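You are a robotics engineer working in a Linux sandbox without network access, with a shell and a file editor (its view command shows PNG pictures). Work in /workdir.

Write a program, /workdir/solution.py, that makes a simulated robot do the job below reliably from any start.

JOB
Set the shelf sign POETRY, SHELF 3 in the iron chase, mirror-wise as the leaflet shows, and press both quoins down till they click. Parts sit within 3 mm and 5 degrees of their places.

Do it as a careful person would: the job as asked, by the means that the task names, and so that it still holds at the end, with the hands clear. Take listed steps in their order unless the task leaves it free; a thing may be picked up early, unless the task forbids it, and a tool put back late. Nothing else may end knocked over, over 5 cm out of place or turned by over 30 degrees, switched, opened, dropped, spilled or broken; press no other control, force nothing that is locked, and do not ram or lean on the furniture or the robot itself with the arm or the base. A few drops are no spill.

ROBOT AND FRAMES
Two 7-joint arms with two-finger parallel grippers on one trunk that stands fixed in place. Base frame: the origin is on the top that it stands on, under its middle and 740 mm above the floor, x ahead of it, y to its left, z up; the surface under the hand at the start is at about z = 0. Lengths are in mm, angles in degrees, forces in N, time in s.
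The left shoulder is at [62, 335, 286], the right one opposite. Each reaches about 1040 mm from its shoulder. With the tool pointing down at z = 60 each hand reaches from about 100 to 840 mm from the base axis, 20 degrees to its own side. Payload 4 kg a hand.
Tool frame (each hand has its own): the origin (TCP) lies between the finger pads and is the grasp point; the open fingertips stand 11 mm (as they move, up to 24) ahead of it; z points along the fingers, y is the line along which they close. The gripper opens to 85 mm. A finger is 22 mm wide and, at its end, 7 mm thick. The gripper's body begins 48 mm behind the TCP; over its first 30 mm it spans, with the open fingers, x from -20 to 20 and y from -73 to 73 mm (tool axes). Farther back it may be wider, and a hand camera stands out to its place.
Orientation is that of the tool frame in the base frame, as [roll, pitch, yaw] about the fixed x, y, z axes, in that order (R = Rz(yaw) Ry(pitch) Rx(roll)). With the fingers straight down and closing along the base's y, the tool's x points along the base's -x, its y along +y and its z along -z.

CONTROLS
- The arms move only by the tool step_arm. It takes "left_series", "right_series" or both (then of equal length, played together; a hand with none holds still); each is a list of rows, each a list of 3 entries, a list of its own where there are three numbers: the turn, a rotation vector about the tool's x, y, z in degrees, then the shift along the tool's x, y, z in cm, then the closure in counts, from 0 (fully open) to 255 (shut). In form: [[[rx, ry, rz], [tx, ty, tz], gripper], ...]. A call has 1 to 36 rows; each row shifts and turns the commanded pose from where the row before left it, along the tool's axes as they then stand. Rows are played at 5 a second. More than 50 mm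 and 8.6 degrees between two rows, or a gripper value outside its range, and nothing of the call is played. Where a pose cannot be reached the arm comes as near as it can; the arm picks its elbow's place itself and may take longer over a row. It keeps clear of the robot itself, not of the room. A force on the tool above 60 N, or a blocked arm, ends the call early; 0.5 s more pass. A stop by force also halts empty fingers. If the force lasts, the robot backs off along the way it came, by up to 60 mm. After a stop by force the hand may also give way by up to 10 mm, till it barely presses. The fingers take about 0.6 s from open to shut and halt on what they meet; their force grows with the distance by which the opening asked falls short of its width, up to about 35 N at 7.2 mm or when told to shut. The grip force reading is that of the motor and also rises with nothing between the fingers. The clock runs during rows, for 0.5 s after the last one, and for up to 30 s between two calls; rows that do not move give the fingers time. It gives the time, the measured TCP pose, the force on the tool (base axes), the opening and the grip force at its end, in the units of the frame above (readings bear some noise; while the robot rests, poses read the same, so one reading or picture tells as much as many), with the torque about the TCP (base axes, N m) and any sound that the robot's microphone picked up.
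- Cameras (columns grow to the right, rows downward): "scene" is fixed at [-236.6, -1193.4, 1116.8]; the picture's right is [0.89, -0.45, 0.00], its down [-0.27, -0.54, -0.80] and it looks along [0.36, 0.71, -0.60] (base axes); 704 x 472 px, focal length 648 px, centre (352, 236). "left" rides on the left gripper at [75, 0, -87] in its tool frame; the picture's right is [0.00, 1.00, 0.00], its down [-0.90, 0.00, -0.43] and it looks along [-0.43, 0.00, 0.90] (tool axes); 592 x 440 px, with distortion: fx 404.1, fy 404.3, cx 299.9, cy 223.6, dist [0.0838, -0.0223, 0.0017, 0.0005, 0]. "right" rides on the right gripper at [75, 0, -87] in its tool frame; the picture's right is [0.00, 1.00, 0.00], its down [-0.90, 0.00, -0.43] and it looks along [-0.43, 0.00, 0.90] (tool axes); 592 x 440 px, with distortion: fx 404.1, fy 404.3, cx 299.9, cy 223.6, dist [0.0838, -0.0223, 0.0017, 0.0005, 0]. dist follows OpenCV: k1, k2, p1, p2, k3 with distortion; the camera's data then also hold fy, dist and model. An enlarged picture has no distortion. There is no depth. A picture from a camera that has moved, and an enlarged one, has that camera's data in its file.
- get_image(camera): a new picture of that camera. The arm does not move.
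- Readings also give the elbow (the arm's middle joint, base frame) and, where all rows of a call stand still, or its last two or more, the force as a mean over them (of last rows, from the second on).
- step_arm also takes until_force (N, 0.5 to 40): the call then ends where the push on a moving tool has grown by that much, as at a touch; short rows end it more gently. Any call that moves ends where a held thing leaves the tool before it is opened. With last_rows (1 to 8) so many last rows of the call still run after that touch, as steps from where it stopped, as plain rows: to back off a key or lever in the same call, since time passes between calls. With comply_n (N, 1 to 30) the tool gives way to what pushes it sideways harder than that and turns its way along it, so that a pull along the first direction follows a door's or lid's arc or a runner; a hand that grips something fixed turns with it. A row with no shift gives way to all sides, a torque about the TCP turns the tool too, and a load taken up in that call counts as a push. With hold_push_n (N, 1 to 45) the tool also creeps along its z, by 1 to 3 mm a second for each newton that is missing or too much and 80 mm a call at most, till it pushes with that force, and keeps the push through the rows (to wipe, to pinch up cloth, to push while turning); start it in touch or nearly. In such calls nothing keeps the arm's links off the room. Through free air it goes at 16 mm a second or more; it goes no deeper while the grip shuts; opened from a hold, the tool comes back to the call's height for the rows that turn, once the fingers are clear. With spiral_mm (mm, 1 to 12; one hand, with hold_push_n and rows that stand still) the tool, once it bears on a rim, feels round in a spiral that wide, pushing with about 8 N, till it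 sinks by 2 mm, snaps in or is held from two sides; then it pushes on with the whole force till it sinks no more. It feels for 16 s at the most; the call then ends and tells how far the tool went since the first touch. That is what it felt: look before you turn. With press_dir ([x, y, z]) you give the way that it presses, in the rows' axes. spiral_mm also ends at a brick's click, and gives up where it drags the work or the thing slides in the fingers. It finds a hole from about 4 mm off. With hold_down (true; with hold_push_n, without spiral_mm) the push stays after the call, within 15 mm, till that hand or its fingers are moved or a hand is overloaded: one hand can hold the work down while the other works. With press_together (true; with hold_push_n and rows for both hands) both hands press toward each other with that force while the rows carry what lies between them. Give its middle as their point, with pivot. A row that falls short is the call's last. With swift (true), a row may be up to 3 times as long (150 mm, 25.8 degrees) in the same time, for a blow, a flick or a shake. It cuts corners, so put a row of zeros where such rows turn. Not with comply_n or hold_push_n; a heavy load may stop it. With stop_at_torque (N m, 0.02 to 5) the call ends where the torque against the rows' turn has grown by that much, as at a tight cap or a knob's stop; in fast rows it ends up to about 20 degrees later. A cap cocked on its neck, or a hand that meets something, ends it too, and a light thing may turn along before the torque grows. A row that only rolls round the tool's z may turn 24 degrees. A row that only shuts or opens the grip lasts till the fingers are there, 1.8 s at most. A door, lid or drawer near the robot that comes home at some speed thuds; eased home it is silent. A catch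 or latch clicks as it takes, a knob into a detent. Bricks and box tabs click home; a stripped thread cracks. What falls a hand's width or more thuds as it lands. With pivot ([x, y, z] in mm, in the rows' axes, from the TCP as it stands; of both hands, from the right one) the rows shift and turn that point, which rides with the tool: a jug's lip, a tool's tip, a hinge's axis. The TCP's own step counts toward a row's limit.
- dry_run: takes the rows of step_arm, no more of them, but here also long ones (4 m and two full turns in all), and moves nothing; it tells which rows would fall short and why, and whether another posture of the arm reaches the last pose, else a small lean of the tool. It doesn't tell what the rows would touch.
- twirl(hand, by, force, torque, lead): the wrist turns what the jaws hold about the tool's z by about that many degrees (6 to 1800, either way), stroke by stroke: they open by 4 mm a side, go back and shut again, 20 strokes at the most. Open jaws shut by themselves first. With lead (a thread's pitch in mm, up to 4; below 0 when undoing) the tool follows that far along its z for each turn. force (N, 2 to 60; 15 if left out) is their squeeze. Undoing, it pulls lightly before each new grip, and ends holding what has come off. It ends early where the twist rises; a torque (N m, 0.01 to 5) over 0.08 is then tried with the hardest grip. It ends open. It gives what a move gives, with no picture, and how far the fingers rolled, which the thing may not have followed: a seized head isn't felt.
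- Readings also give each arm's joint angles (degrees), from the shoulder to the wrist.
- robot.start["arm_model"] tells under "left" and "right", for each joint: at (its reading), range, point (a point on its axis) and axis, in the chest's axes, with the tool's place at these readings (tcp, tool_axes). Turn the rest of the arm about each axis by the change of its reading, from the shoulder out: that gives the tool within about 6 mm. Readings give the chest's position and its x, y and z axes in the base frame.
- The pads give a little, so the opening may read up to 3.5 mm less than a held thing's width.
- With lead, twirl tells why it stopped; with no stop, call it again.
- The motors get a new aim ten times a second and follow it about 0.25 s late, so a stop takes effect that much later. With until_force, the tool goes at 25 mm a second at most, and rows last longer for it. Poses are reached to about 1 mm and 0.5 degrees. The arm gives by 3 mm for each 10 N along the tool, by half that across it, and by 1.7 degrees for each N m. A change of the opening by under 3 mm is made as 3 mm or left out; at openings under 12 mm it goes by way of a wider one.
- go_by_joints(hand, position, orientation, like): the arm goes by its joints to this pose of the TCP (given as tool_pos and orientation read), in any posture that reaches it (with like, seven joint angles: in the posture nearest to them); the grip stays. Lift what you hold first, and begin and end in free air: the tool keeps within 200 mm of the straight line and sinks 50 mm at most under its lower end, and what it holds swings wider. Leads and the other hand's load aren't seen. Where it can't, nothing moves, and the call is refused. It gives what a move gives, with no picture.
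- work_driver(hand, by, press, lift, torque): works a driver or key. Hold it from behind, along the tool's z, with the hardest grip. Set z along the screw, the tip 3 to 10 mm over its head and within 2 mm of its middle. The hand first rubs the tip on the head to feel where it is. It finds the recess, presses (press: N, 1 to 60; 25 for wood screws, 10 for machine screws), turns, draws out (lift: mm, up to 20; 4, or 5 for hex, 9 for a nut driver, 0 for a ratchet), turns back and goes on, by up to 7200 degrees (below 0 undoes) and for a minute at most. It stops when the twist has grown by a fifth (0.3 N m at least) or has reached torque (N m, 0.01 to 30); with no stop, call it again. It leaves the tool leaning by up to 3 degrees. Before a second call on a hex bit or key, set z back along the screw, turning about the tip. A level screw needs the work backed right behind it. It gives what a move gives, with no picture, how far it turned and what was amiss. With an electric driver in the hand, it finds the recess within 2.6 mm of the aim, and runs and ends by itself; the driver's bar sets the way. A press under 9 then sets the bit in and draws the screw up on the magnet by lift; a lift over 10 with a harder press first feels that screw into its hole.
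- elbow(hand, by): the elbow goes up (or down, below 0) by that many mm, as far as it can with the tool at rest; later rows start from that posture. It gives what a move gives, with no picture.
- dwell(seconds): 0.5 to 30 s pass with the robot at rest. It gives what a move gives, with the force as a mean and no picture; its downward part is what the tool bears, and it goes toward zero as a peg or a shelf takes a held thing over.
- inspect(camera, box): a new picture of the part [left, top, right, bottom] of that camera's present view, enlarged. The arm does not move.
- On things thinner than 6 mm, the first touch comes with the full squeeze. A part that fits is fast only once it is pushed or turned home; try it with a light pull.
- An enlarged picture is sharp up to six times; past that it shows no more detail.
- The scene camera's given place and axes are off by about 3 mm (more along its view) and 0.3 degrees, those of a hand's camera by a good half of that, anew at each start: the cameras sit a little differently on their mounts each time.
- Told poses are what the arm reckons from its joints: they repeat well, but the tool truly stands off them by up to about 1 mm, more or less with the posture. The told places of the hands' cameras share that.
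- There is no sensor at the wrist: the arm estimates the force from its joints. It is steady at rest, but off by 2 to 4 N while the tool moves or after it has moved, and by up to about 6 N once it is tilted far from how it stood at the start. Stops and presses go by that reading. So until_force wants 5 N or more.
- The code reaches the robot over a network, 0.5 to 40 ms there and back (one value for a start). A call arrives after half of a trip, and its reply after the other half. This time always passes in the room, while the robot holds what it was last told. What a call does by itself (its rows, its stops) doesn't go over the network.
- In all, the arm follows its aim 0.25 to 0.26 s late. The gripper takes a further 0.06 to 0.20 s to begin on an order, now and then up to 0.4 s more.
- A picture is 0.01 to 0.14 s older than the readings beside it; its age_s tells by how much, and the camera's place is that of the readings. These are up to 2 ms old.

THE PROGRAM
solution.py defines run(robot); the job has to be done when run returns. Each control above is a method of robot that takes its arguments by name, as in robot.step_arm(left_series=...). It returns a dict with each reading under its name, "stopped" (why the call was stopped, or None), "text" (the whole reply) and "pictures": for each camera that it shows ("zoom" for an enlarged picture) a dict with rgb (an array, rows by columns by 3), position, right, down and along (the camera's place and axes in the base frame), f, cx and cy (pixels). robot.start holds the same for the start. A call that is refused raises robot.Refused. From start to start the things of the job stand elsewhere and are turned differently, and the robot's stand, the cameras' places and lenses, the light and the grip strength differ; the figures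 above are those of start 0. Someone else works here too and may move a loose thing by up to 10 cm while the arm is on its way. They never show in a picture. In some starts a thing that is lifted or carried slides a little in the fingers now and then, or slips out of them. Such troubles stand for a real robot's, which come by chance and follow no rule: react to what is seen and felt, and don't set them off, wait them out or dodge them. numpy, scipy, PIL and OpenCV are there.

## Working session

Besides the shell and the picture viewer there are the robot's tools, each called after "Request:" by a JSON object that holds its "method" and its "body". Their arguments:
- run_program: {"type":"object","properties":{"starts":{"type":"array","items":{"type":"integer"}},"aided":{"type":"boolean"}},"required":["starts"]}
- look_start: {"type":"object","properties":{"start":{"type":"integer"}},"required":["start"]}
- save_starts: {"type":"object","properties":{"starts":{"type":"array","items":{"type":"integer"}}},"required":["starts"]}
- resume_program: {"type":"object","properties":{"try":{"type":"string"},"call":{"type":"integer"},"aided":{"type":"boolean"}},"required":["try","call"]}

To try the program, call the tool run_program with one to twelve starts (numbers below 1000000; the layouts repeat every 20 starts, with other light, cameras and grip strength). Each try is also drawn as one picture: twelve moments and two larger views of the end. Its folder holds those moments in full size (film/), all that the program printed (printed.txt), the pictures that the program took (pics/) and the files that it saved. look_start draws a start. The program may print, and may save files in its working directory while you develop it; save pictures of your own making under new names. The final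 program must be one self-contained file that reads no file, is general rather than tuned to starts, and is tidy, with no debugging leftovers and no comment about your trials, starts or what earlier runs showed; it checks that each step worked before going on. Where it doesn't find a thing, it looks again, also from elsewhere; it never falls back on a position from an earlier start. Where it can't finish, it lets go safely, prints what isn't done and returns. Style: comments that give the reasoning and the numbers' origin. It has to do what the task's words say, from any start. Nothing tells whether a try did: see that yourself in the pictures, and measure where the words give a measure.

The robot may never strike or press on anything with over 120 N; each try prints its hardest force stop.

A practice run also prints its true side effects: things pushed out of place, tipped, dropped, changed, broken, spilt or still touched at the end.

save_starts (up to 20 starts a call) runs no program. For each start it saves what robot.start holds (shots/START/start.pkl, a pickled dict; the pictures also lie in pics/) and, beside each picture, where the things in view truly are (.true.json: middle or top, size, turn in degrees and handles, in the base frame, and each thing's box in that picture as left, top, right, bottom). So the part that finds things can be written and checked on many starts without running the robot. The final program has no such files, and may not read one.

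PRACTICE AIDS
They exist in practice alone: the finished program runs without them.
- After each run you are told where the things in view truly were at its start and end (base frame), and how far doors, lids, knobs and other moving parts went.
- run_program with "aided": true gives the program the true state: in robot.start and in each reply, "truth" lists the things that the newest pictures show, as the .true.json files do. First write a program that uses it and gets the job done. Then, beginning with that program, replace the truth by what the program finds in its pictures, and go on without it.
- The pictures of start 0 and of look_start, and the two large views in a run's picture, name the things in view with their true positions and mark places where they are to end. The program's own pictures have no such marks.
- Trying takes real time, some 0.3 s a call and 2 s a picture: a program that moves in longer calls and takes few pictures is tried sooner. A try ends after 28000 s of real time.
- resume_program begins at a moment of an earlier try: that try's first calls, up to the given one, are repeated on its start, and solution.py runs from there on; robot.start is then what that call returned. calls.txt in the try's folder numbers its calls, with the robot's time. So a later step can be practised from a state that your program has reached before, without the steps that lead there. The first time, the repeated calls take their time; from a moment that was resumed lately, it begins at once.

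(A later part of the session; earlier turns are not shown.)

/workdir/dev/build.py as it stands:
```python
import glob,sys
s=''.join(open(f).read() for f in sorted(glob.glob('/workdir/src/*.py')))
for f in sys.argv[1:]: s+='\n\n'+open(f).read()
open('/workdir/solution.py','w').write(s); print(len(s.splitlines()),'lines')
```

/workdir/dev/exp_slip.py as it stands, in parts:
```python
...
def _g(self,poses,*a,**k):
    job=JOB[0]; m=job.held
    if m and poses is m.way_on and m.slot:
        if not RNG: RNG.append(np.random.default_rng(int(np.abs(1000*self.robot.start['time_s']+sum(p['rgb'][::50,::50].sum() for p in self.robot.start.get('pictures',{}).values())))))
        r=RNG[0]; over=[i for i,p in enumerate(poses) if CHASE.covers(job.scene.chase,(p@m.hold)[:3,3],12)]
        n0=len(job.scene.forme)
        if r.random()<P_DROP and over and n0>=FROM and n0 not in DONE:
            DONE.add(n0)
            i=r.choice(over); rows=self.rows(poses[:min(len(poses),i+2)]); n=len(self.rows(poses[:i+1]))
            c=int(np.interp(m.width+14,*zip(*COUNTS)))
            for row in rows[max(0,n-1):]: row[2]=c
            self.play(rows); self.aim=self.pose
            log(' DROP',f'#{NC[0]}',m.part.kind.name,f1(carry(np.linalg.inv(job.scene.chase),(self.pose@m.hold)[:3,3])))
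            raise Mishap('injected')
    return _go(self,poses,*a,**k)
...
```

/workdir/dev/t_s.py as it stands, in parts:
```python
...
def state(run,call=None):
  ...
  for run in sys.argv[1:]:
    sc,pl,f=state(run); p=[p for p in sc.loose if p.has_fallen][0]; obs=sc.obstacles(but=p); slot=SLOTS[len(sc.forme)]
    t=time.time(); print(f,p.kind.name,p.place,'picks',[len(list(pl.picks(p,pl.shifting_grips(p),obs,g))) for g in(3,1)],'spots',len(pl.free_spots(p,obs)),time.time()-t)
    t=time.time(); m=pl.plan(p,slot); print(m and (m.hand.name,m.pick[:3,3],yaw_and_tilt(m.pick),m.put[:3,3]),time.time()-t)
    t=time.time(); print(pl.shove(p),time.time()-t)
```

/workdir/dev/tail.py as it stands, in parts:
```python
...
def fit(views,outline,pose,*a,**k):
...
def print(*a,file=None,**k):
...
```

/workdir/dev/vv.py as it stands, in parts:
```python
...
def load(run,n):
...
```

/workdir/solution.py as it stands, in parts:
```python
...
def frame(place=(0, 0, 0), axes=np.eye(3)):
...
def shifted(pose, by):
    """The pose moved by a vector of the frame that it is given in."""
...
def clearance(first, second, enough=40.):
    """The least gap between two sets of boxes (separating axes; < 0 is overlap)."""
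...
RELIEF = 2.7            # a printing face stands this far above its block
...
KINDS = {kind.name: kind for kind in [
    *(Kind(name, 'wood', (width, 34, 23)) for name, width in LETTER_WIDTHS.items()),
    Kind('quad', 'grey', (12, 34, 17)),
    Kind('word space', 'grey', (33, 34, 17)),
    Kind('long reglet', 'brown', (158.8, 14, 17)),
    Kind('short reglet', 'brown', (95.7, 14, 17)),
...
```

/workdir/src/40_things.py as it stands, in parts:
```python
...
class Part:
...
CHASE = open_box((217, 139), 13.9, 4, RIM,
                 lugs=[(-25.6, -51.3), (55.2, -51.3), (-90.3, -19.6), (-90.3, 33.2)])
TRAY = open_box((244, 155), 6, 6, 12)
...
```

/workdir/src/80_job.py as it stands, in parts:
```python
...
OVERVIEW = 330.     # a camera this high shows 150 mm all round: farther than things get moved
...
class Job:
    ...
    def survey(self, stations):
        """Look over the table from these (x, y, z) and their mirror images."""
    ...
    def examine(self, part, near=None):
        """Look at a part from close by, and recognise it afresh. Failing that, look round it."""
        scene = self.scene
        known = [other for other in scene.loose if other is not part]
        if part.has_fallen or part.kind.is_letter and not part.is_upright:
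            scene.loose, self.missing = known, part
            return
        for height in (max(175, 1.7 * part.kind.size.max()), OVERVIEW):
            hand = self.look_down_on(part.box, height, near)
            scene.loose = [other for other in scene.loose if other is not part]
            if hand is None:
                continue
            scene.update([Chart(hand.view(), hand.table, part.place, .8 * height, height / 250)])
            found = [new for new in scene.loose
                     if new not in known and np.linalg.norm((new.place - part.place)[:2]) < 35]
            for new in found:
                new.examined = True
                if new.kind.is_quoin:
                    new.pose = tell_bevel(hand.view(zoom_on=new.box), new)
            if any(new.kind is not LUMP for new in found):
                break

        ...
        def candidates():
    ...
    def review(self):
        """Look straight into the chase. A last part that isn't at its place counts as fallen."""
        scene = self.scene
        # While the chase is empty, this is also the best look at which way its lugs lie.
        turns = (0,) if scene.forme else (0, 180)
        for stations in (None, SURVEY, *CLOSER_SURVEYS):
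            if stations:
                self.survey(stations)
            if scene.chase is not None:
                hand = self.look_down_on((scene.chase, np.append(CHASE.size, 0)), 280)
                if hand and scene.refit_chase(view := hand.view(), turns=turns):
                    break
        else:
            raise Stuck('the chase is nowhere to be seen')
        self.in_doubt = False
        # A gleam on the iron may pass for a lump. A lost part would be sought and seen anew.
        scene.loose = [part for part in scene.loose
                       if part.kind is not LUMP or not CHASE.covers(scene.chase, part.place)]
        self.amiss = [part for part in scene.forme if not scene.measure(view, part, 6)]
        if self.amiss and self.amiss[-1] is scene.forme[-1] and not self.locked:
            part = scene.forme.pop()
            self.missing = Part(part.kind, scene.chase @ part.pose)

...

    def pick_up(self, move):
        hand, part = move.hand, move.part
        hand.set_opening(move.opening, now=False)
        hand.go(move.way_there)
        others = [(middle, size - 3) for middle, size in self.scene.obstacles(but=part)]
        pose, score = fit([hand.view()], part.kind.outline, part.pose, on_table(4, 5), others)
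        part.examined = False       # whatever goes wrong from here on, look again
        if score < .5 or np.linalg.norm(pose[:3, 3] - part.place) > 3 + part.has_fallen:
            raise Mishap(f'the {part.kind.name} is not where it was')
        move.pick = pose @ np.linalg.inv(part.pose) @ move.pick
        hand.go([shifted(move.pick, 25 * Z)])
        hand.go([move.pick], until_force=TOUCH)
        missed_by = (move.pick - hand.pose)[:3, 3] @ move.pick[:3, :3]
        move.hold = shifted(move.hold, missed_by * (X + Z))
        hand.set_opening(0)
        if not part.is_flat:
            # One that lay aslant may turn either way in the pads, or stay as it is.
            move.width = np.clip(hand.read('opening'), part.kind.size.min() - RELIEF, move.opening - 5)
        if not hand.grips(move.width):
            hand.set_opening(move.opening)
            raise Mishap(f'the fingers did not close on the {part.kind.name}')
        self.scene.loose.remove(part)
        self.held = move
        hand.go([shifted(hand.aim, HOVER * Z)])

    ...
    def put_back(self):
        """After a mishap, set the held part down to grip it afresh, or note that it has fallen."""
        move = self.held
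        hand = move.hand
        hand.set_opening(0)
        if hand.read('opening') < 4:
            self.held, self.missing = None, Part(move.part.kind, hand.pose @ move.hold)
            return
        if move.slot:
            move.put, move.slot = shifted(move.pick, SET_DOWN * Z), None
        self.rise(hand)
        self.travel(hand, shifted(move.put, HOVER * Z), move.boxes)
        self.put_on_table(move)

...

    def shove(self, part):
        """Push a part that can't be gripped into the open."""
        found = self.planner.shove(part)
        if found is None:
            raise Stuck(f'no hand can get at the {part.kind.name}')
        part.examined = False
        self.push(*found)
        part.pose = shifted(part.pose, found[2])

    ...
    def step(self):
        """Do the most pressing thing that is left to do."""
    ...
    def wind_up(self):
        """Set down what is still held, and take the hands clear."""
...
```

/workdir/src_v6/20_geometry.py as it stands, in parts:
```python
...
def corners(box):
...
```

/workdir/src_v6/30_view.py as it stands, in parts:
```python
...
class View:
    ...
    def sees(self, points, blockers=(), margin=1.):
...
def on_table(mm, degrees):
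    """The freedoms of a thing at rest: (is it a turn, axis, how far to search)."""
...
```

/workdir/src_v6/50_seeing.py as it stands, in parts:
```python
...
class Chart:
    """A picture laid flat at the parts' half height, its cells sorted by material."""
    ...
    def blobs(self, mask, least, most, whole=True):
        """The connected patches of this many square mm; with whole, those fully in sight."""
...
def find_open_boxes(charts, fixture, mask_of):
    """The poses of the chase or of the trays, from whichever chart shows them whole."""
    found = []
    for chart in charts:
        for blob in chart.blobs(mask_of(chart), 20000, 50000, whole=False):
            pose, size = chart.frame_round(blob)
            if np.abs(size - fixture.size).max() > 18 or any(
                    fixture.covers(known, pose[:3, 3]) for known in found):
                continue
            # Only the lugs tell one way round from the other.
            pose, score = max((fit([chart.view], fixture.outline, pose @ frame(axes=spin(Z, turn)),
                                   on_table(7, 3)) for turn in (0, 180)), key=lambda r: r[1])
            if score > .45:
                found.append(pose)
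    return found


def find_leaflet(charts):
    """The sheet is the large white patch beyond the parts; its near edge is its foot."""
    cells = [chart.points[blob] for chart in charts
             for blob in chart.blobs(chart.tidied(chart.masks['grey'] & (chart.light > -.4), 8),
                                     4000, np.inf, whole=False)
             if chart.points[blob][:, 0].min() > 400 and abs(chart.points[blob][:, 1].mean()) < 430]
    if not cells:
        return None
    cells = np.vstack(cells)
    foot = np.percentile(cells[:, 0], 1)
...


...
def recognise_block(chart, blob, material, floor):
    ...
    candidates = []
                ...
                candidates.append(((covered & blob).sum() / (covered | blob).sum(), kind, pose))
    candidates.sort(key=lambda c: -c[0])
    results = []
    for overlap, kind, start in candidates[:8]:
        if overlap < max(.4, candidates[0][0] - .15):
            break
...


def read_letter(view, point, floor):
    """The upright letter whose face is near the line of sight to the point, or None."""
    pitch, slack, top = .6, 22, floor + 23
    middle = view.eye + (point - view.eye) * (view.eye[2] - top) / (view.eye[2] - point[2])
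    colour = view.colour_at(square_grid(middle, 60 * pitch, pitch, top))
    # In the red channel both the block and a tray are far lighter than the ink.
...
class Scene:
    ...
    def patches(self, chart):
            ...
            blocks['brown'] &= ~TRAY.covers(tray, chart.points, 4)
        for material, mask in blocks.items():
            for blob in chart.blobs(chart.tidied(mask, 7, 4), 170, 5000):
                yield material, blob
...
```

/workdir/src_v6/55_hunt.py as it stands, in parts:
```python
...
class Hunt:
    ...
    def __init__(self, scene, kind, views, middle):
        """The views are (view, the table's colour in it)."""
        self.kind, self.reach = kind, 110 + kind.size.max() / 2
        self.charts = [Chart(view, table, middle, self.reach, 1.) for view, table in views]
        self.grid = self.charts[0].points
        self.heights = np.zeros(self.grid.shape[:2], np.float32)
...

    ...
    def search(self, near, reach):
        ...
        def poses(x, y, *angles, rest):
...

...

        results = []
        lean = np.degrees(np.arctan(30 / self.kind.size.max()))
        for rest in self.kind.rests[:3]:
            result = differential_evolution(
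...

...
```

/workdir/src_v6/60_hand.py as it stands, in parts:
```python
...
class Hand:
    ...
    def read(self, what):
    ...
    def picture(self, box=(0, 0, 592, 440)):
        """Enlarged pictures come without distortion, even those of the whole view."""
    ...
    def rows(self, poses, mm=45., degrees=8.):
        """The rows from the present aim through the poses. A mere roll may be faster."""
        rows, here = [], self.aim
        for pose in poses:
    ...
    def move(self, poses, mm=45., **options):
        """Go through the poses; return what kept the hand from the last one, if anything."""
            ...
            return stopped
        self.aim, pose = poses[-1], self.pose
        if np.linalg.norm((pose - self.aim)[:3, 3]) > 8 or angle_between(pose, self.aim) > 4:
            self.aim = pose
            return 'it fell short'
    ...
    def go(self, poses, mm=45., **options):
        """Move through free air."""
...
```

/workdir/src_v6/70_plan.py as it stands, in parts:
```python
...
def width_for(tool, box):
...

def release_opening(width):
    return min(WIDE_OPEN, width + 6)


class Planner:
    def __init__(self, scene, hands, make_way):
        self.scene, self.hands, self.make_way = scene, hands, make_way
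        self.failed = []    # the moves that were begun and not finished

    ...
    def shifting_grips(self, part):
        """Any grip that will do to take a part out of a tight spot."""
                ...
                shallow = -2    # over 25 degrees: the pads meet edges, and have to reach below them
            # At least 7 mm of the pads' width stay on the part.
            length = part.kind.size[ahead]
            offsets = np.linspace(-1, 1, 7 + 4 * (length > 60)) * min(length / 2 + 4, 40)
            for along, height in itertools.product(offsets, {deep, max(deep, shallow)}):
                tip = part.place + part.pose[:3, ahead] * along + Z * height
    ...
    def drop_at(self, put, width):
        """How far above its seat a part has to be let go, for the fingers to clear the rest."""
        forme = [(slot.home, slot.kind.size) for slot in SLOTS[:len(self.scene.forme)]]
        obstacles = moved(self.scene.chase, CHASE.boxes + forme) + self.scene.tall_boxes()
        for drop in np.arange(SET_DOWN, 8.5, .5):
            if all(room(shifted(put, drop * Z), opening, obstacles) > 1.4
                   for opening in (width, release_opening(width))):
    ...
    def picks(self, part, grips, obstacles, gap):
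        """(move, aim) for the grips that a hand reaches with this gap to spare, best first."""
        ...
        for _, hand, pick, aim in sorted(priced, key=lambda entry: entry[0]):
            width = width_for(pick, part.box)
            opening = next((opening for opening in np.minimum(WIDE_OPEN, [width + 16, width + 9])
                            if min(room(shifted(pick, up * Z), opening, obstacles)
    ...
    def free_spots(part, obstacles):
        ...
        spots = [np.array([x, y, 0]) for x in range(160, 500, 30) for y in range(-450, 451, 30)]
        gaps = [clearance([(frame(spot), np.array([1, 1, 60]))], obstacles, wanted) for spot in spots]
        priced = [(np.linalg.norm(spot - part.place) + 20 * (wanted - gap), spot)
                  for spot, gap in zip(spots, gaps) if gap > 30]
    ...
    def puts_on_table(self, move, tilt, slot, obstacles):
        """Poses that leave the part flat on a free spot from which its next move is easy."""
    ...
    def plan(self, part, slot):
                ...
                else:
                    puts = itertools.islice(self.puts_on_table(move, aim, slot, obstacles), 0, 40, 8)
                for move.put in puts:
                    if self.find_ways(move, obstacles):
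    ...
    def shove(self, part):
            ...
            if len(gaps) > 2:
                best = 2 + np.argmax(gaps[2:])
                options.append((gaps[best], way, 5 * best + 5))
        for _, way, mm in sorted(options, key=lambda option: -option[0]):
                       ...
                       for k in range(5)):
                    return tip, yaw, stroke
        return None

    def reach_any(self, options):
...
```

```bash
cd /workdir && python3 - <<'E'
def sub(p,pairs):
    s=open(p).read()
    for a,b in pairs:
        assert s.count(a)==1,(p,a,s.count(a))
        s=s.replace(a,b)
    open(p,'w').write(s)
sub('src/50_seeing.py',[
('''        for blob in chart.blobs(mask_of(chart), 20000, 50000, whole=False):
''','''        # The chase covers 30000 square mm and a tray 38000; walls seen aslant add to both.
        for blob in chart.blobs(mask_of(chart), 20000, 50000, whole=False):
'''),
('''            # Only the lugs tell one way round from the other.
''','''            # Only the lugs tell one way round from the other. A true fit scores 0.6 or more.
'''),
('''    """The sheet is the large white patch beyond the parts; its near edge is its foot."""
''','''    """The sheet is the large white patch beyond the parts; its near edge is its foot.

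    The robot's own white pedestals are nearer, and other desks lie farther to the sides.
    """
'''),
('''    candidates.sort(key=lambda c: -c[0])
    results = []
''','''    candidates.sort(key=lambda c: -c[0])
    # Silhouettes are cheap but coarse: they only choose the few poses whose edges get fitted.
    results = []
'''),
('''    """The upright letter whose face is near the line of sight to the point, or None."""
    pitch, slack, top = .6, 22, floor + 23
''','''    """The upright letter whose face is near the line of sight to the point, or None."""
    # Cells of 0.6 mm make a stroke 7 wide; the point may be 13 mm (22 cells) off the middle.
    pitch, slack, top = .6, 22, floor + KINDS['O'].size[2]
'''),
('''        for material, mask in blocks.items():
''','''        # The smallest face is a quad's end, 204 square mm; a long reglet shows up to 3500.
        for material, mask in blocks.items():
'''),
])
sub('src/55_hunt.py',[
('''        self.kind, self.reach = kind, 110 + kind.size.max() / 2
        self.charts = [Chart(view, table, middle, self.reach, 1.) for view, table in views]
''','''        # Most parts bounce less than 110 mm; one that goes farther is left to a survey.
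        self.kind, reach = kind, 110 + kind.size.max() / 2
        self.charts = [Chart(view, table, middle, reach, 1.) for view, table in views]
'''),
('''        lean = np.degrees(np.arctan(30 / self.kind.size.max()))
''','''        # Nothing that it may lean on is over 30 mm high.
        lean = np.degrees(np.arctan(30 / self.kind.size.max()))
'''),
])
sub('src/60_hand.py',[
('''        """The rows from the present aim through the poses. A mere roll may be faster."""
''','''        """The rows from the present aim through the poses; 50 mm and 8.6 degrees are allowed."""
'''),
('''        self.aim, pose = poses[-1], self.pose
''','''        self.aim, pose = poses[-1], self.pose
        # Under the forces used here the arm gives by 4 mm and 2 degrees at most.
'''),
])
sub('src/70_plan.py',[
('''        gaps = [clearance([(frame(spot), np.array([1, 1, 60]))], obstacles, wanted) for spot in spots]
''','''        pole = np.array([1, 1, 60])
        gaps = [clearance([(frame(spot), pole)], obstacles, wanted) for spot in spots]
'''),
('''                    puts = itertools.islice(self.puts_on_table(move, aim, slot, obstacles), 0, 40, 8)
''','''                    # Neighbouring ones would fail alike, so only every eighth is tried.
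                    puts = self.puts_on_table(move, aim, slot, obstacles)
                    puts = itertools.islice(puts, 0, 40, 8)
'''),
('''        """How far above its seat a part has to be let go, for the fingers to clear the rest."""
''','''        """How far above its seat a part has to be let go, for the fingers to clear the rest.

        The gap of 1.4 mm covers the tool's 1 mm of error. Over 8 mm, a part might topple.
        """
'''),
('''            width = width_for(pick, part.box)
''','''            # 8 mm a side forgive any error of sight; in a tight spot 4.5 have to do.
            width = width_for(pick, part.box)
'''),
('''def release_opening(width):
''','''def release_opening(width):
    """3 mm a side free the part, and keep the fingers off the line beyond the reglet."""
'''),
('''class Planner:
    def __init__''','''class Planner:
    """Chooses among grips and ways by price. Prices only rank them: 10 is a clear drawback."""

    def __init__'''),
])
sub('src/80_job.py',[
('''            move.width = np.clip(hand.read('opening'), part.kind.size.min() - RELIEF, move.opening - 5)
''','''            thinnest = part.kind.size.min() - RELIEF
            move.width = np.clip(hand.read('opening'), thinnest, move.opening - 5)
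'''),
('''    def pick_up(self, move):
        hand, part''','''    def pick_up(self, move):
        """Look once more from right above, as the part may have been moved; grip it and lift."""
        hand, part'''),
('''        hand.go([shifted(move.pick, 25 * Z)])
''','''        # Moves that feel for a touch are slow, so they begin only a letter's height up.
        hand.go([shifted(move.pick, 25 * Z)])
'''),
('''        for height in (max(175, 1.7 * part.kind.size.max()), OVERVIEW):
''','''        # From 175 mm a pixel is 0.4 mm; from 1.7 lengths up, a reglet fits between the fingers.
        for height in (max(175, 1.7 * part.kind.size.max()), OVERVIEW):
'''),
('''            if scene.chase is not None:
                hand = self.look_down_on''','''            if scene.chase is not None:
                # From 280 mm up the chase just fits into the picture.
                hand = self.look_down_on'''),
('''        if hand.read('opening') < 4:
''','''        if hand.read('opening') < 4:        # the thinnest part is 12 mm thick
'''),
])
E
python3 dev/build.py; grep -n '.\{101,\}' src/*.py; grep -n 'self.reach' src/*.py; python3 - <<'E'
import ast,re,collections
src=open('/workdir/solution.py').read(); t=ast.parse(src)
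names=collections.Counter(re.findall(r'[A-Za-z_][A-Za-z_0-9]*',re.sub(r'#.*','',src)))
for n in ast.walk(t):
    if isinstance(n,(ast.FunctionDef,ast.ClassDef)) and names[n.name]<2 and not n.name.startswith('__'): print('unused def',n.name)
    if isinstance(n,ast.Attribute) and isinstance(n.ctx,ast.Store) and names[n.attr]<2: print('unused attr',n.attr)
for n in t.body:
    if isinstance(n,ast.Assign):
        for x in ast.walk(n.targets[0]):
            if isinstance(x,ast.Name) and names[x.id]<2: print('unused const',x.id)
    if isinstance(n,(ast.Import,ast.ImportFrom)):
        for a in n.names:
            if names[a.asname or a.name]<2: print('unused import',a.name)
for f in ast.walk(t):
    if isinstance(f,ast.FunctionDef):
        st={x.id for x in ast.walk(f) if isinstance(x,ast.Name) and isinstance(x.ctx,ast.Store)}|{a.arg for a in f.args.args}
        ld={x.id for x in ast.walk(f) if isinstance(x,ast.Name) and isinstance(x.ctx,ast.Load)}
        u=st-ld-{'_','self'}
        if u: print(f.name,u)
E
grep -n -i -E 'trial|start [0-9]|earlier|debug|todo|open\(|pickle' solution.py
```

```text
2148 lines
unused def run
set_aside {'mask'}
```

```bash
cd /workdir && python3 - <<'E'
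p='src/80_job.py'; s=open(p).read()
s=s.replace("from 1.7 lengths up, a reglet fits between the fingers.","from 1.7 lengths up, all of a reglet is in sight.")
open(p,'w').write(s)
p='dev/exp_slip.py'; s=open(p).read()
s=s.replace("        n0=len(job.scene.forme)\n","        n0=len(job.scene.forme)\n        if r.random()<.6: over=list(range(len(poses)))\n")
open(p,'w').write(s)
E
grep -n 'random' dev/exp_slip.py | cut -c1-140; echo 0.25 0 > dev/pdrop.txt; python3 dev/build.py dev/tail.py dev/exp_slip.py
cat > /tmp/t.py <<'E'
import sys; sys.path.insert(0,'/workdir/dev')
from vv import *
for run in ['036_start59','036_start61','036_start63','027_start44']:
    _,sc=load(run,12); out=[]
    for n in range(1,9):
        v,_=load(run,n)
        for fx,P in [(CHASE,sc.chase)]+[(TRAY,t) for t in sc.trays]:
            if v.sees(corners((P,np.append(fx.size,0)))).all(): out.append(round(float(fit([v],fx.outline,P,on_table(7,3))[1]),2))
    print(run,out)
E
python3 /tmp/t.py
```

```text
7:        if not RNG: RNG.append(np.random.default_rng(int(np.abs(1000*self.robot.start['time_s']+sum(p['rgb'][::50,::50].sum() for p in sel
10:        if r.random()<.6: over=list(range(len(poses)))
11:        if r.random()<P_DROP and over and n0>=FROM and n0 not in DONE:
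2284 lines
036_start59 [0.79, 0.86, 0.85, 0.8, 0.83, 0.84, 0.85]
036_start61 [0.79, 0.86, 0.86, 0.79, 0.85, 0.83]
036_start63 [0.81, 0.87, 0.87, 0.8, 0.85, 0.85, 0.86]
027_start44 [0.81, 0.87, 0.87, 0.8, 0.85, 0.85]
```

Request:
{"method": "run_program", "body": {"starts": [65,66,67,68,69,70]}}

```text
start 65: the program ran to its end; ended at 1509 s after 1056 calls; force stops 0; side effects: none; picture: runs/037_start65/film.png
truly, at the start (base frame, mm): iron chase middle [340.0, -82.0, 8.0], turned -100.0 degrees; narrow quad middle [156.0, -22.0, 9.0], turned 5.0 degrees; letter p block middle [468.0, -189.0, 12.0], turned 77.0 degrees; letter o block middle [523.0, -218.0, 12.0], turned -17.0 degrees; letter e block middle [98.0, -41.0, 12.0], turned 150.0 degrees; letter t block middle [390.0, -328.0, 18.0], turned -60.0 degrees; letter r block middle [234.0, -470.0, 12.0], turned 139.0 degrees; letter y block middle [623.0, -341.0, 12.0], turned 25.0 degrees; narrow quad middle [271.0, -291.0, 9.0], turned 54.0 degrees; long reglet middle [465.0, -55.0, 9.0], turned -82.0 degrees; letter s block middle [525.0, -329.0, 12.0], turned 84.0 degrees; letter e block middle [242.0, 92.0, 12.0], turned 38.0 degrees; letter l block middle [337.0, 272.0, 12.0], turned -172.0 degrees; letter f block middle [453.0, 164.0, 18.0], turned 105.0 degrees; word space block middle [296.0, 109.0, 9.0], turned 6.0 degrees; figure three block middle [70.0, -184.0, 12.0], turned 179.0 degrees
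truly, at the end (base frame, mm): iron chase middle [340.0, -82.0, 8.0], turned -100.0 degrees; narrow quad middle [388.0, -31.0, 13.0], turned -100.0 degrees; letter p block middle [366.0, -160.0, 16.0], turned -100.0 degrees; letter o block middle [370.0, -137.0, 16.0], turned 80.0 degrees; letter e block middle [374.0, -115.0, 16.0], turned -100.0 degrees; letter t block middle [377.0, -94.0, 16.0], turned -100.0 degrees; letter r block middle [381.0, -72.0, 16.0], turned -100.0 degrees; letter y block middle [385.0, -49.0, 16.0], turned -100.0 degrees; narrow quad middle [363.0, -176.0, 13.0], turned 80.0 degrees; long reglet middle [305.0, -91.0, 13.0], turned 80.0 degrees; letter s block middle [316.0, -163.0, 16.0], turned -100.0 degrees; letter h block middle [321.0, -139.0, 16.0], turned -100.0 degrees; letter e block middle [325.0, -117.0, 16.0], turned -100.0 degrees; letter l block middle [328.0, -98.0, 16.0], turned -100.0 degrees; letter f block middle [331.0, -80.0, 16.0], turned -100.0 degrees; word space block middle [336.0, -54.0, 13.0], turned -100.0 degrees

start 66: the program ran to its end; ended at 1059 s after 817 calls; force stops 0; side effects: none; picture: runs/037_start66/film.png
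truly, at the start (base frame, mm): iron chase middle [296.0, 18.0, 8.0], turned -88.0 degrees; narrow quad middle [333.0, 156.0, 9.0], turned -115.0 degrees; letter p block middle [393.0, -337.0, 18.0], turned 44.0 degrees; letter o block middle [479.0, -427.0, 12.0], turned 79.0 degrees; letter e block middle [381.0, 354.0, 18.0], turned -9.0 degrees; letter t block middle [44.0, -113.0, 12.0], turned 43.0 degrees; letter y block middle [411.0, -422.0, 12.0], turned 105.0 degrees; narrow quad middle [514.0, -324.0, 9.0], turned -45.0 degrees; long reglet middle [424.0, 11.0, 9.0], turned 81.0 degrees; letter s block middle [222.0, -378.0, 12.0], turned -34.0 degrees; letter h block middle [455.0, 125.0, 12.0], turned 81.0 degrees; letter e block middle [263.0, 194.0, 12.0], turned 127.0 degrees; letter l block middle [181.0, 226.0, 12.0], turned -61.0 degrees; letter f block middle [165.0, 73.0, 12.0], turned 31.0 degrees; word space block middle [249.0, 457.0, 9.0], turned -38.0 degrees; long reglet middle [473.0, 1.0, 9.0], turned -93.0 degrees
truly, at the end (base frame, mm): iron chase middle [296.0, 18.0, 8.0], turned -88.0 degrees; narrow quad middle [338.0, -70.0, 13.0], turned -88.0 degrees; letter p block middle [337.0, -53.0, 16.0], turned -88.0 degrees; letter o block middle [337.0, -30.0, 16.0], turned -88.0 degrees; letter e block middle [288.0, -19.0, 16.0], turned -88.0 degrees; letter t block middle [335.0, 13.0, 16.0], turned -88.0 degrees; letter r block middle [335.0, 36.0, 16.0], turned -88.0 degrees; letter y block middle [334.0, 59.0, 16.0], turned -88.0 degrees; narrow quad middle [333.0, 77.0, 13.0], turned 92.0 degrees; long reglet middle [312.0, 3.0, 13.0], turned 92.0 degrees; letter s block middle [290.0, -66.0, 16.0], turned -88.0 degrees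; letter h block middle [289.0, -42.0, 16.0], turned -88.0 degrees; letter e block middle [336.0, -7.0, 16.0], turned -88.0 degrees; letter l block middle [288.0, 0.0, 16.0], turned -88.0 degrees; letter f block middle [287.0, 18.0, 16.0], turned -88.0 degrees; word space block middle [286.0, 44.0, 13.0], turned -88.0 degrees

start 67: the program ran to its end; ended at 1275 s after 876 calls; force stops 0; side effects: none; picture: runs/037_start67/film.png
truly, at the start (base frame, mm): iron chase middle [326.0, 81.0, 8.0], turned -91.0 degrees; letter p block middle [364.0, -381.0, 12.0], turned -100.0 degrees; letter o block middle [572.0, -209.0, 12.0], turned 7.0 degrees; letter e block middle [199.0, 482.0, 12.0], turned -113.0 degrees; letter t block middle [54.0, 108.0, 12.0], turned 106.0 degrees; letter r block middle [179.0, -73.0, 12.0], turned 119.0 degrees; letter y block middle [515.0, -179.0, 12.0], turned 82.0 degrees; narrow quad middle [403.0, -298.0, 15.0], turned -114.0 degrees; long reglet middle [429.0, 106.0, 9.0], turned -86.0 degrees; letter s block middle [180.0, -152.0, 12.0], turned 40.0 degrees; letter h block middle [159.0, 342.0, 12.0], turned -160.0 degrees; letter e block middle [298.0, 540.0, 12.0], turned 125.0 degrees; letter l block middle [514.0, 397.0, 12.0], turned 111.0 degrees; word space block middle [206.0, 121.0, 9.0], turned -156.0 degrees; long reglet middle [482.0, 83.0, 9.0], turned -97.0 degrees; short reglet middle [174.0, 10.0, 9.0], turned -30.0 degrees
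truly, at the end (base frame, mm): iron chase middle [326.0, 81.0, 8.0], turned -91.0 degrees; narrow quad middle [366.0, 139.0, 13.0], turned -91.0 degrees; letter p block middle [364.0, 9.0, 16.0], turned -91.0 degrees; letter o block middle [364.0, 32.0, 16.0], turned 89.0 degrees; letter e block middle [316.0, 44.0, 16.0], turned -91.0 degrees; letter t block middle [365.0, 75.0, 16.0], turned -91.0 degrees; letter r block middle [365.0, 97.0, 16.0], turned -91.0 degrees; letter y block middle [366.0, 121.0, 16.0], turned -91.0 degrees; narrow quad middle [363.0, -8.0, 13.0], turned -91.0 degrees; long reglet middle [341.0, 66.0, 13.0], turned -91.0 degrees; letter s block middle [315.0, -2.0, 16.0], turned -91.0 degrees; letter h block middle [316.0, 22.0, 16.0], turned -91.0 degrees; letter e block middle [364.0, 54.0, 16.0], turned -91.0 degrees; letter l block middle [317.0, 63.0, 16.0], turned -91.0 degrees; letter f block middle [317.0, 82.0, 16.0], turned -91.0 degrees; word space block middle [317.0, 108.0, 13.0], turned -91.0 degrees

start 68: the program ran to its end; ended at 1149 s after 670 calls; force stops 0; side effects: none; picture: runs/037_start68/film.png
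truly, at the start (base frame, mm): iron chase middle [379.0, -48.0, 8.0], turned -88.0 degrees; narrow quad middle [406.0, 256.0, 15.0], turned -28.0 degrees; letter p block middle [271.0, -62.0, 12.0], turned -129.0 degrees; letter o block middle [537.0, -297.0, 12.0], turned -4.0 degrees; letter e block middle [527.0, 37.0, 12.0], turned -54.0 degrees; letter t block middle [355.0, -363.0, 18.0], turned -137.0 degrees; letter r block middle [569.0, -387.0, 12.0], turned -101.0 degrees; letter y block middle [175.0, -295.0, 12.0], turned 92.0 degrees; narrow quad middle [634.0, -345.0, 9.0], turned 169.0 degrees; long reglet middle [489.0, -88.0, 9.0], turned -86.0 degrees; letter s block middle [262.0, -471.0, 12.0], turned -161.0 degrees; letter h block middle [204.0, 136.0, 12.0], turned -132.0 degrees; letter e block middle [540.0, 320.0, 12.0], turned 174.0 degrees; letter l block middle [336.0, 384.0, 12.0], turned -130.0 degrees; letter f block middle [218.0, 193.0, 12.0], turned -163.0 degrees; word space block middle [256.0, 22.0, 9.0], turned -133.0 degrees
truly, at the end (base frame, mm): iron chase middle [379.0, -48.0, 8.0], turned -88.0 degrees; narrow quad middle [416.0, 11.0, 13.0], turned -88.0 degrees; letter p block middle [419.0, -119.0, 16.0], turned -88.0 degrees; letter o block middle [419.0, -96.0, 16.0], turned 92.0 degrees; letter e block middle [418.0, -74.0, 16.0], turned -88.0 degrees; letter t block middle [417.0, -53.0, 16.0], turned -88.0 degrees; letter r block middle [416.0, -30.0, 16.0], turned -88.0 degrees; letter y block middle [416.0, -7.0, 16.0], turned -88.0 degrees; narrow quad middle [420.0, -136.0, 13.0], turned -88.0 degrees; long reglet middle [462.0, -9.0, 9.0], turned -90.0 degrees; letter s block middle [262.0, -471.0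, 12.0], turned -161.0 degrees; letter h block middle [204.0, 136.0, 12.0], turned -132.0 degrees; letter e block middle [540.0, 320.0, 12.0], turned 174.0 degrees; letter l block middle [336.0, 384.0, 12.0], turned -130.0 degrees; letter f block middle [218.0, 193.0, 12.0], turned -163.0 degrees; word space block middle [256.0, 22.0, 9.0], turned -133.0 degrees
Stopping: there is no headway.
Not done: the long reglet is not set.
Not done: the S is not set.
Not done: the H is not set.
Not done: the E is not set.
Not done: the L is not set.
Not done: the F is not set.
Not done: the word space is not set.
Not done: the 3 is not set.
Not done: the long reglet is not set.
Not done: the short reglet is not set.
Not done: the blue quoin is not set.
Not done: the red quoin is not set.

start 69: the program ran to its end; ended at 1129 s after 887 calls; force stops 0; side effects: none; picture: runs/037_start69/film.png
truly, at the start (base frame, mm): iron chase middle [377.0, 7.0, 8.0], turned -85.0 degrees; narrow quad middle [411.0, 472.0, 9.0], turned -41.0 degrees; letter p block middle [387.0, -318.0, 18.0], turned -65.0 degrees; letter o block middle [286.0, -412.0, 12.0], turned -119.0 degrees; letter e block middle [430.0, 181.0, 18.0], turned 9.0 degrees; letter t block middle [300.0, -245.0, 12.0], turned 75.0 degrees; letter r block middle [260.0, -137.0, 12.0], turned -141.0 degrees; letter y block middle [104.0, -61.0, 12.0], turned -110.0 degrees; narrow quad middle [469.0, -288.0, 15.0], turned -121.0 degrees; long reglet middle [491.0, -25.0, 9.0], turned -90.0 degrees; letter s block middle [203.0, -199.0, 12.0], turned 170.0 degrees; letter h block middle [537.0, 167.0, 12.0], turned 37.0 degrees; letter e block middle [251.0, 182.0, 12.0], turned 24.0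 degrees; letter l block middle [442.0, 275.0, 18.0], turned 107.0 degrees; letter f block middle [102.0, 150.0, 12.0], turned 119.0 degrees; word space block middle [191.0, 28.0, 9.0], turned 85.0 degrees
truly, at the end (base frame, mm): iron chase middle [378.0, 7.0, 8.0], turned -85.0 degrees; narrow quad middle [424.0, -78.0, 13.0], turned -85.0 degrees; letter p block middle [422.0, -61.0, 16.0], turned -85.0 degrees; letter o block middle [420.0, -38.0, 16.0], turned -85.0 degrees; letter e block middle [418.0, -16.0, 16.0], turned -85.0 degrees; letter t block middle [417.0, 5.0, 16.0], turned -85.0 degrees; letter r block middle [415.0, 27.0, 16.0], turned -85.0 degrees; letter y block middle [413.0, 51.0, 16.0], turned -85.0 degrees; narrow quad middle [411.0, 69.0, 13.0], turned -85.0 degrees; long reglet middle [393.0, -7.0, 13.0], turned -85.0 degrees; letter s block middle [375.0, -77.0, 16.0], turned -85.0 degrees; letter h block middle [373.0, -53.0, 16.0], turned -85.0 degrees; letter e block middle [371.0, -30.0, 16.0], turned -85.0 degrees; letter l block middle [370.0, -11.0, 16.0], turned -85.0 degrees; letter f block middle [368.0, 7.0, 16.0], turned -85.0 degrees; word space block middle [366.0, 33.0, 13.0], turned 95.0 degrees

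start 70: the program ran to its end; ended at 1262 s after 983 calls; force stops 0; side effects: none; picture: runs/037_start70/film.png
truly, at the start (base frame, mm): iron chase middle [326.0, -73.0, 8.0], turned 85.0 degrees; narrow quad middle [409.0, 149.0, 15.0], turned -73.0 degrees; letter p block middle [125.0, -248.0, 12.0], turned 73.0 degrees; letter o block middle [442.0, -13.0, 12.0], turned 39.0 degrees; letter e block middle [245.0, 309.0, 12.0], turned -80.0 degrees; letter t block middle [499.0, -505.0, 12.0], turned 180.0 degrees; letter r block middle [241.0, -266.0, 12.0], turned 163.0 degrees; letter y block middle [398.0, -261.0, 18.0], turned -10.0 degrees; narrow quad middle [458.0, -201.0, 9.0], turned 172.0 degrees; long reglet middle [529.0, 211.0, 9.0], turned -85.0 degrees; letter s block middle [439.0, -507.0, 12.0], turned -105.0 degrees; letter h block middle [465.0, 195.0, 18.0], turned 80.0 degrees; letter e block middle [214.0, 100.0, 12.0], turned 28.0 degrees; letter l block middle [381.0, 293.0, 18.0], turned 95.0 degrees; letter f block middle [533.0, -229.0, 12.0], turned -7.0 degrees; word space block middle [285.0, 224.0, 9.0], turned 19.0 degrees
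truly, at the end (base frame, mm): iron chase middle [326.0, -73.0, 8.0], turned 85.0 degrees; narrow quad middle [295.0, 18.0, 13.0], turned 85.0 degrees; letter p block middle [293.0, 2.0, 16.0], turned 85.0 degrees; letter o block middle [291.0, -21.0, 16.0], turned -95.0 degrees; letter e block middle [289.0, -44.0, 16.0], turned 85.0 degrees; letter t block middle [287.0, -64.0, 16.0], turned 85.0 degrees; letter r block middle [286.0, -87.0, 16.0], turned 85.0 degrees; letter y block middle [284.0, -110.0, 16.0], turned 85.0 degrees; narrow quad middle [282.0, -128.0, 13.0], turned 85.0 degrees; long reglet middle [360.0, -61.0, 13.0], turned -95.0 degrees; letter s block middle [342.0, 9.0, 16.0], turned 85.0 degrees; letter h block middle [340.0, -15.0, 16.0], turned 85.0 degrees; letter e block middle [338.0, -37.0, 16.0], turned 85.0 degrees; letter l block middle [336.0, -56.0, 16.0], turned 85.0 degrees; letter f block middle [335.0, -75.0, 16.0], turned 85.0 degrees; word space block middle [333.0, -101.0, 13.0], turned 85.0 degrees
```

```bash
cd /workdir && cat > dev/fin.sh <<'E'
#!/bin/bash
for r in /workdir/runs/$1*; do echo -n "$(basename $r) drops $(grep -c DROP $r/log.txt) slips $(grep -c '!!.*left the tool' $r/log.txt) $(grep END $r/log.txt | cut -c8-) | "; grep forme $r/log.txt | tail -1 | python3 -c "
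import sys,re
s=sys.stdin.read(); v=[list(map(float,x.split())) for x in re.findall(r'\(([^)]*)\)',s)]
print(len(v),'max mm %.1f'%max((a*a+b*b)**.5 for a,b,c in v),'max deg',max(abs(c) for a,b,c in v))"; grep -E 'DRAG|!!|-> None|amiss|SHORT|GBJ' $r/log.txt | grep -v -E 'injected|left the tool' | cut -c1-130 | head -8; done
E
chmod +x dev/fin.sh; dev/fin.sh 037
```

```text
037_start65 drops 7 slips 0 call 1054 t 1502.0 real 1278 locked 2 | 20 max mm 1.2 max deg 1.7
  !! pick_up #796 v158 Mishap the long reglet is not where it was
037_start66 drops 4 slips 0 call 815 t 1051.8 real 906 locked 2 | 20 max mm 1.3 max deg 1.4
  !! pick_up #681 v134 Mishap the blue quoin is not where it was
037_start67 drops 3 slips 1 call 874 t 1266.6 real 1024 locked 2 | 20 max mm 1.1 max deg 2.1
037_start68 drops 3 slips 0 call 668 t 1134.4 real 1029 locked 0 | 8 max mm 1.1 max deg 2.1
 DRAG #397 long reglet (446.9 -72.0 20.7) -> (463.5 -10.2 20.7)
 DRAG #420 long reglet (461.1 -60.4 8.5) -> (461.1 -6.4 8.5)
 DRAG #442 long reglet (461.7 -9.5 8.5) -> (452.2 7.0 8.5)
 DRAG #468 long reglet (461.7 -9.6 8.5) -> (452.2 6.9 8.5)
 DRAG #494 long reglet (461.3 -9.3 8.5) -> (451.8 7.1 8.5)
 DRAG #520 long reglet (461.8 -9.3 8.5) -> (452.3 -25.7 8.5)
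 DRAG #546 long reglet (461.7 -9.9 8.5) -> (456.8 -28.2 8.5)
 DRAG #568 long reglet (461.7 -9.7 8.5) -> (452.2 6.7 8.5)
037_start69 drops 5 slips 0 call 885 t 1122.3 real 975 locked 2 | 20 max mm 1.1 max deg 1.5
037_start70 drops 6 slips 1 call 981 t 1255.0 real 1071 locked 2 | 20 max mm 1.2 max deg 1.6
```

```bash
cd /workdir && grep -n -A16 'DROP.*long' runs/037_start68/log.txt | cut -c1-170 | head -24; python3 - <<'E'
import sys; sys.path.insert(0,'/workdir/dev')
from t_s import *
import re
L=open('/workdir/runs/037_start68/log.txt').read()
vs=re.findall(r'HUNT #\d+ v(\d+)-\d+ long',L)[:3]; print(vs)
import subprocess; subprocess.run(['python3','/workdir/dev/vv.py','037_start68','p',*vs])
E
ls runs/037_start68/s | sort -n | tr '\n' ' ' | tail -c 300
```

```text
106: DROP #374 long reglet (15.4 -3.1 60.0)
107-  !! bring_on #374 v70 Mishap injected
108- BACK #374
109- HUNT #375 v71-75 long reglet (375.1 -64.3 0.0) -> (446.9 -72.0 20.7)h91.7up(1.0 0.0 -0.0) 0.85(0.0 0.0)1.2
110- DRAG #397 long reglet (446.9 -72.0 20.7) -> (463.5 -10.2 20.7)
111- exam v75 long reglet (463.5 -10.2 20.7)h91.7up(1.0 0.0 -0.0) -> [] gone []
112- HUNT #398 v76-80 long reglet (463.5 -10.2 0.0) -> (461.1 -60.4 8.5)h91.5 0.84(0.0 0.0)1.2
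113- DRAG #420 long reglet (461.1 -60.4 8.5) -> (461.1 -6.4 8.5)
114- exam v80 long reglet (461.1 -6.4 8.5)h91.5 -> [] gone []
115- HUNT #420 v81-85 long reglet (461.1 -6.4 0.0) -> (461.7 -9.5 8.5)h89.9 0.79(0.0 0.0)1.1
116- DRAG #442 long reglet (461.7 -9.5 8.5) -> (452.2 7.0 8.5)
117- exam v85 long reglet (452.2 7.0 8.5)h89.9 -> [] gone []
118- HUNT #442 v86-90 long reglet (452.2 7.0 0.0) -> (461.7 -9.6 8.5)h89.9 0.80(0.0 0.0)0.9
119- DRAG #468 long reglet (461.7 -9.6 8.5) -> (452.2 6.9 8.5)
120- exam v90 long reglet (452.2 6.9 8.5)h89.9 -> [] gone []
121- HUNT #468 v91-95 long reglet (452.2 6.9 0.0) -> (461.3 -9.3 8.5)h89.8 0.80(0.0 0.0)0.1
122- DRAG #494 long reglet (461.3 -9.3 8.5) -> (451.8 7.1 8.5)
['71', '76', '81']
pkl 273.pkl 283.pkl 298.pkl 311.pkl 315.pkl 319.pkl 336.pkl 342.pkl 359.pkl 362.pkl 366.pkl 375.pkl 390.pkl 397.pkl 398.pkl 413.pkl 420.pkl 435.pkl 442.pkl 461.pkl 468.pkl 487.pkl 494.pkl 513.pkl 520.pkl 539.pkl 546.pkl 561.pkl 568.pkl 587.pkl 594.pkl 609.pkl 616.pkl 635.pkl 642.pkl 661.pkl 668.pkl 
```

View /workdir/view/a.png

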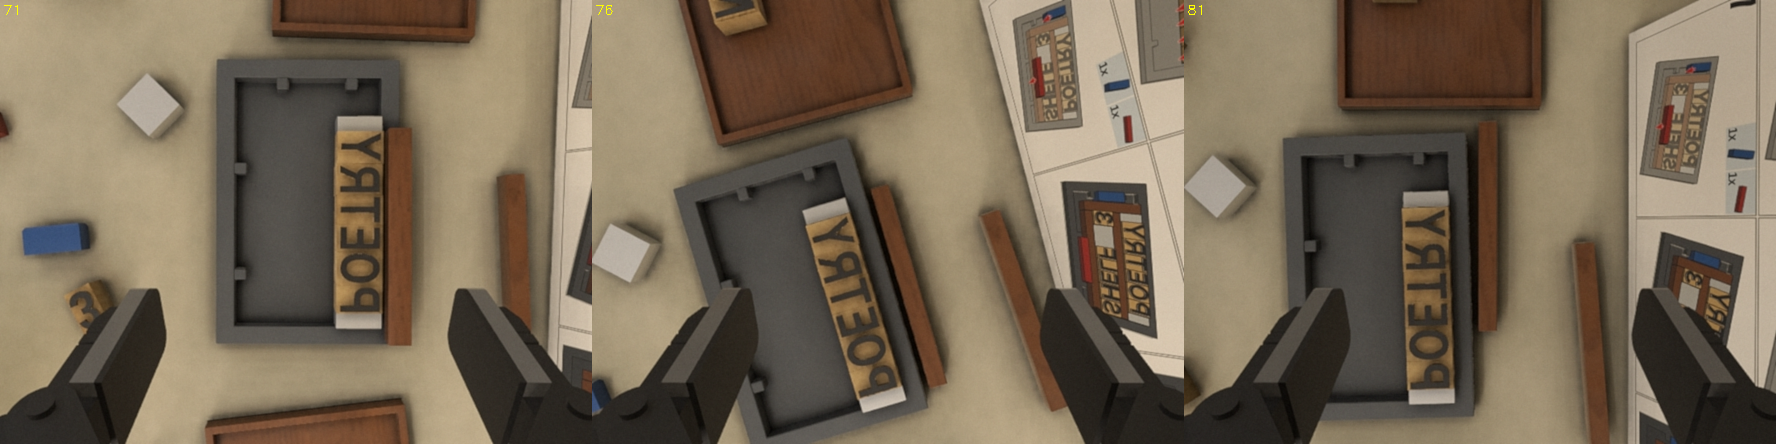

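```bash
cd /workdir && python3 - <<'E'
def sub(p,pairs):
    s=open(p).read()
    for a,b in pairs:
        assert s.count(a)==1,(p,a,s.count(a))
        s=s.replace(a,b)
    open(p,'w').write(s)
sub('src/70_plan.py',[
('''            # At least 7 mm of the pads' width stay on the part.
            length = part.kind.size[ahead]
            offsets = np.linspace(-1, 1, 7 + 4 * (length > 60)) * min(length / 2 + 4, 40)
''','''            # At least 7 mm of the pads' width stay on the part; twice that on a long reglet.
            length = part.kind.size[ahead]
            farthest = min(length / 2 + 4, length * .4 + 12)
            offsets = np.linspace(-farthest, farthest, 7 + 2 * int(length / 25))
'''),
('''    def shove(self, part):
        """(fingertips' start, yaw, stroke) of the push that best frees a part, or None."""
''','''    def shoves(self, part):
        """(fingertips' start, yaw, stroke) of pushes that free a part, the most freeing first."""
'''),
('''                best = 2 + np.argmax(gaps[2:])
''','''                # Along a wall the gap stays the same; then the longest stroke helps most.
                best = 2 + np.argmax(gaps[2:] + np.arange(len(gaps) - 2) / 4)
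'''),
('''                    return tip, yaw, stroke
        return None
''','''                    yield tip, yaw, stroke
                    break

    def best_shove(self, part):
        """The first push after which the part can be gripped; else any, or None."""
        shoves, obstacles = list(self.shoves(part)), self.scene.obstacles(but=part)
        for tip, yaw, stroke in shoves:
            later = Part(part.kind, shifted(part.pose, stroke * (1 - 4 / np.linalg.norm(stroke))))
            if any(self.picks(later, self.shifting_grips(later), obstacles, 1)):
                return tip, yaw, stroke
        return shoves[0] if shoves else None
'''),
])
sub('src/80_job.py',[('self.planner.shove(part)','self.planner.best_shove(part)')])
sub('dev/t_s.py',[('pl.shove(p)','pl.best_shove(p)'),("sc,pl,f=state(run);","sc,pl,f=state(*run.split(':'));")])
E
python3 dev/t_s.py 037_start68:390 037_start68:413 037_start68:435 028_start53:258
```

```text
/workdir/runs/037_start68/s/390.pkl long reglet [446.94 -72.    20.72] picks [6, 13] spots 132 4.670043230056763
('right', array([ 449.37, -153.75,   45.86]), (np.float64(91.70212422446538), np.float64(15.000000000000002)), array([201.11, 250.51,  33.58])) 1.3606290817260742
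(array([ 437.22, -166.24,   24.21]), np.float64(75.0), array([16.56, 61.82,  0.  ])) 3.065702199935913
/workdir/runs/037_start68/s/413.pkl long reglet [461.09 -60.41   8.5 ] picks [0, 0] spots 132 5.307781219482422
None 5.215330123901367
(array([461.09,  34.14,   2.5 ]), np.float64(-1.4210854715202004e-14), array([ -0., -59.,   0.])) 5.440927267074585
/workdir/runs/037_start68/s/435.pkl long reglet [461.73  -9.48   8.5 ] picks [0, 0] spots 132 5.251676559448242
None 5.141580820083618
(array([505.31, -84.97,   2.5 ]), np.float64(119.99999999999999), array([-9.5 , 16.45,  0.  ])) 4.154801368713379
/workdir/runs/028_start53/s/258.pkl quad [379.65 116.93  10.  ] picks [0, 0] spots 124 2.5065155029296875
None 2.493868589401245
(array([410.27, 115.82,  12.  ]), np.float64(-75.00000000000003), array([-42.5 , -11.39,   0.  ])) 2.0819389820098877
```

```bash
cd /workdir && echo /workdir/runs/037_start68/s/390.pkl /workdir/runs/037_start68/s/413.pkl > dev/resume.txt; cat > dev/exp_short.py <<'E'

def run(robot):
    job=Job(robot); n=len(job.scene.forme)
    for k in range(25):
        if len(job.scene.forme)>n: break
        try: job.step()
        except Mishap: job.in_doubt=True
    job.wind_up()
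E
python3 dev/build.py dev/tail.py dev/exp_short.py
```

```text
2283 lines
```

Request:
{"method": "resume_program", "body": {"try": "037_start68", "call": 390}}

```text
start 68: the program ran to its end; ended at 529 s after 38 calls; force stops 0; side effects: none; picture: runs/038_start68/film.png
truly, at the start (base frame, mm): iron chase middle [379.0, -48.0, 8.0], turned -88.0 degrees; narrow quad middle [406.0, 256.0, 15.0], turned -28.0 degrees; letter p block middle [271.0, -62.0, 12.0], turned -129.0 degrees; letter o block middle [537.0, -297.0, 12.0], turned -4.0 degrees; letter e block middle [527.0, 37.0, 12.0], turned -54.0 degrees; letter t block middle [355.0, -363.0, 18.0], turned -137.0 degrees; letter r block middle [569.0, -387.0, 12.0], turned -101.0 degrees; letter y block middle [175.0, -295.0, 12.0], turned 92.0 degrees; narrow quad middle [634.0, -345.0, 9.0], turned 169.0 degrees; long reglet middle [489.0, -88.0, 9.0], turned -86.0 degrees; letter s block middle [262.0, -471.0, 12.0], turned -161.0 degrees; letter h block middle [204.0, 136.0, 12.0], turned -132.0 degrees; letter e block middle [540.0, 320.0, 12.0], turned 174.0 degrees; letter l block middle [336.0, 384.0, 12.0], turned -130.0 degrees; letter f block middle [218.0, 193.0, 12.0], turned -163.0 degrees; word space block middle [256.0, 22.0, 9.0], turned -133.0 degrees
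truly, at the end (base frame, mm): iron chase middle [379.0, -48.0, 8.0], turned -88.0 degrees; narrow quad middle [416.0, 11.0, 13.0], turned -88.0 degrees; letter p block middle [419.0, -119.0, 16.0], turned -88.0 degrees; letter o block middle [419.0, -96.0, 16.0], turned 92.0 degrees; letter e block middle [418.0, -74.0, 16.0], turned -88.0 degrees; letter t block middle [417.0, -53.0, 16.0], turned -88.0 degrees; letter r block middle [416.0, -30.0, 16.0], turned -88.0 degrees; letter y block middle [416.0, -7.0, 16.0], turned -88.0 degrees; narrow quad middle [420.0, -136.0, 13.0], turned -88.0 degrees; long reglet middle [218.0, 329.0, 7.0], turned -104.0 degrees; letter s block middle [262.0, -471.0, 12.0], turned -161.0 degrees; letter h block middle [204.0, 136.0, 12.0], turned -132.0 degrees; letter e block middle [540.0, 320.0, 12.0], turned 174.0 degrees; letter l block middle [336.0, 384.0, 12.0], turned -130.0 degrees; letter f block middle [218.0, 193.0, 12.0], turned -163.0 degrees; word space block middle [256.0, 22.0, 9.0], turned -133.0 degrees
```

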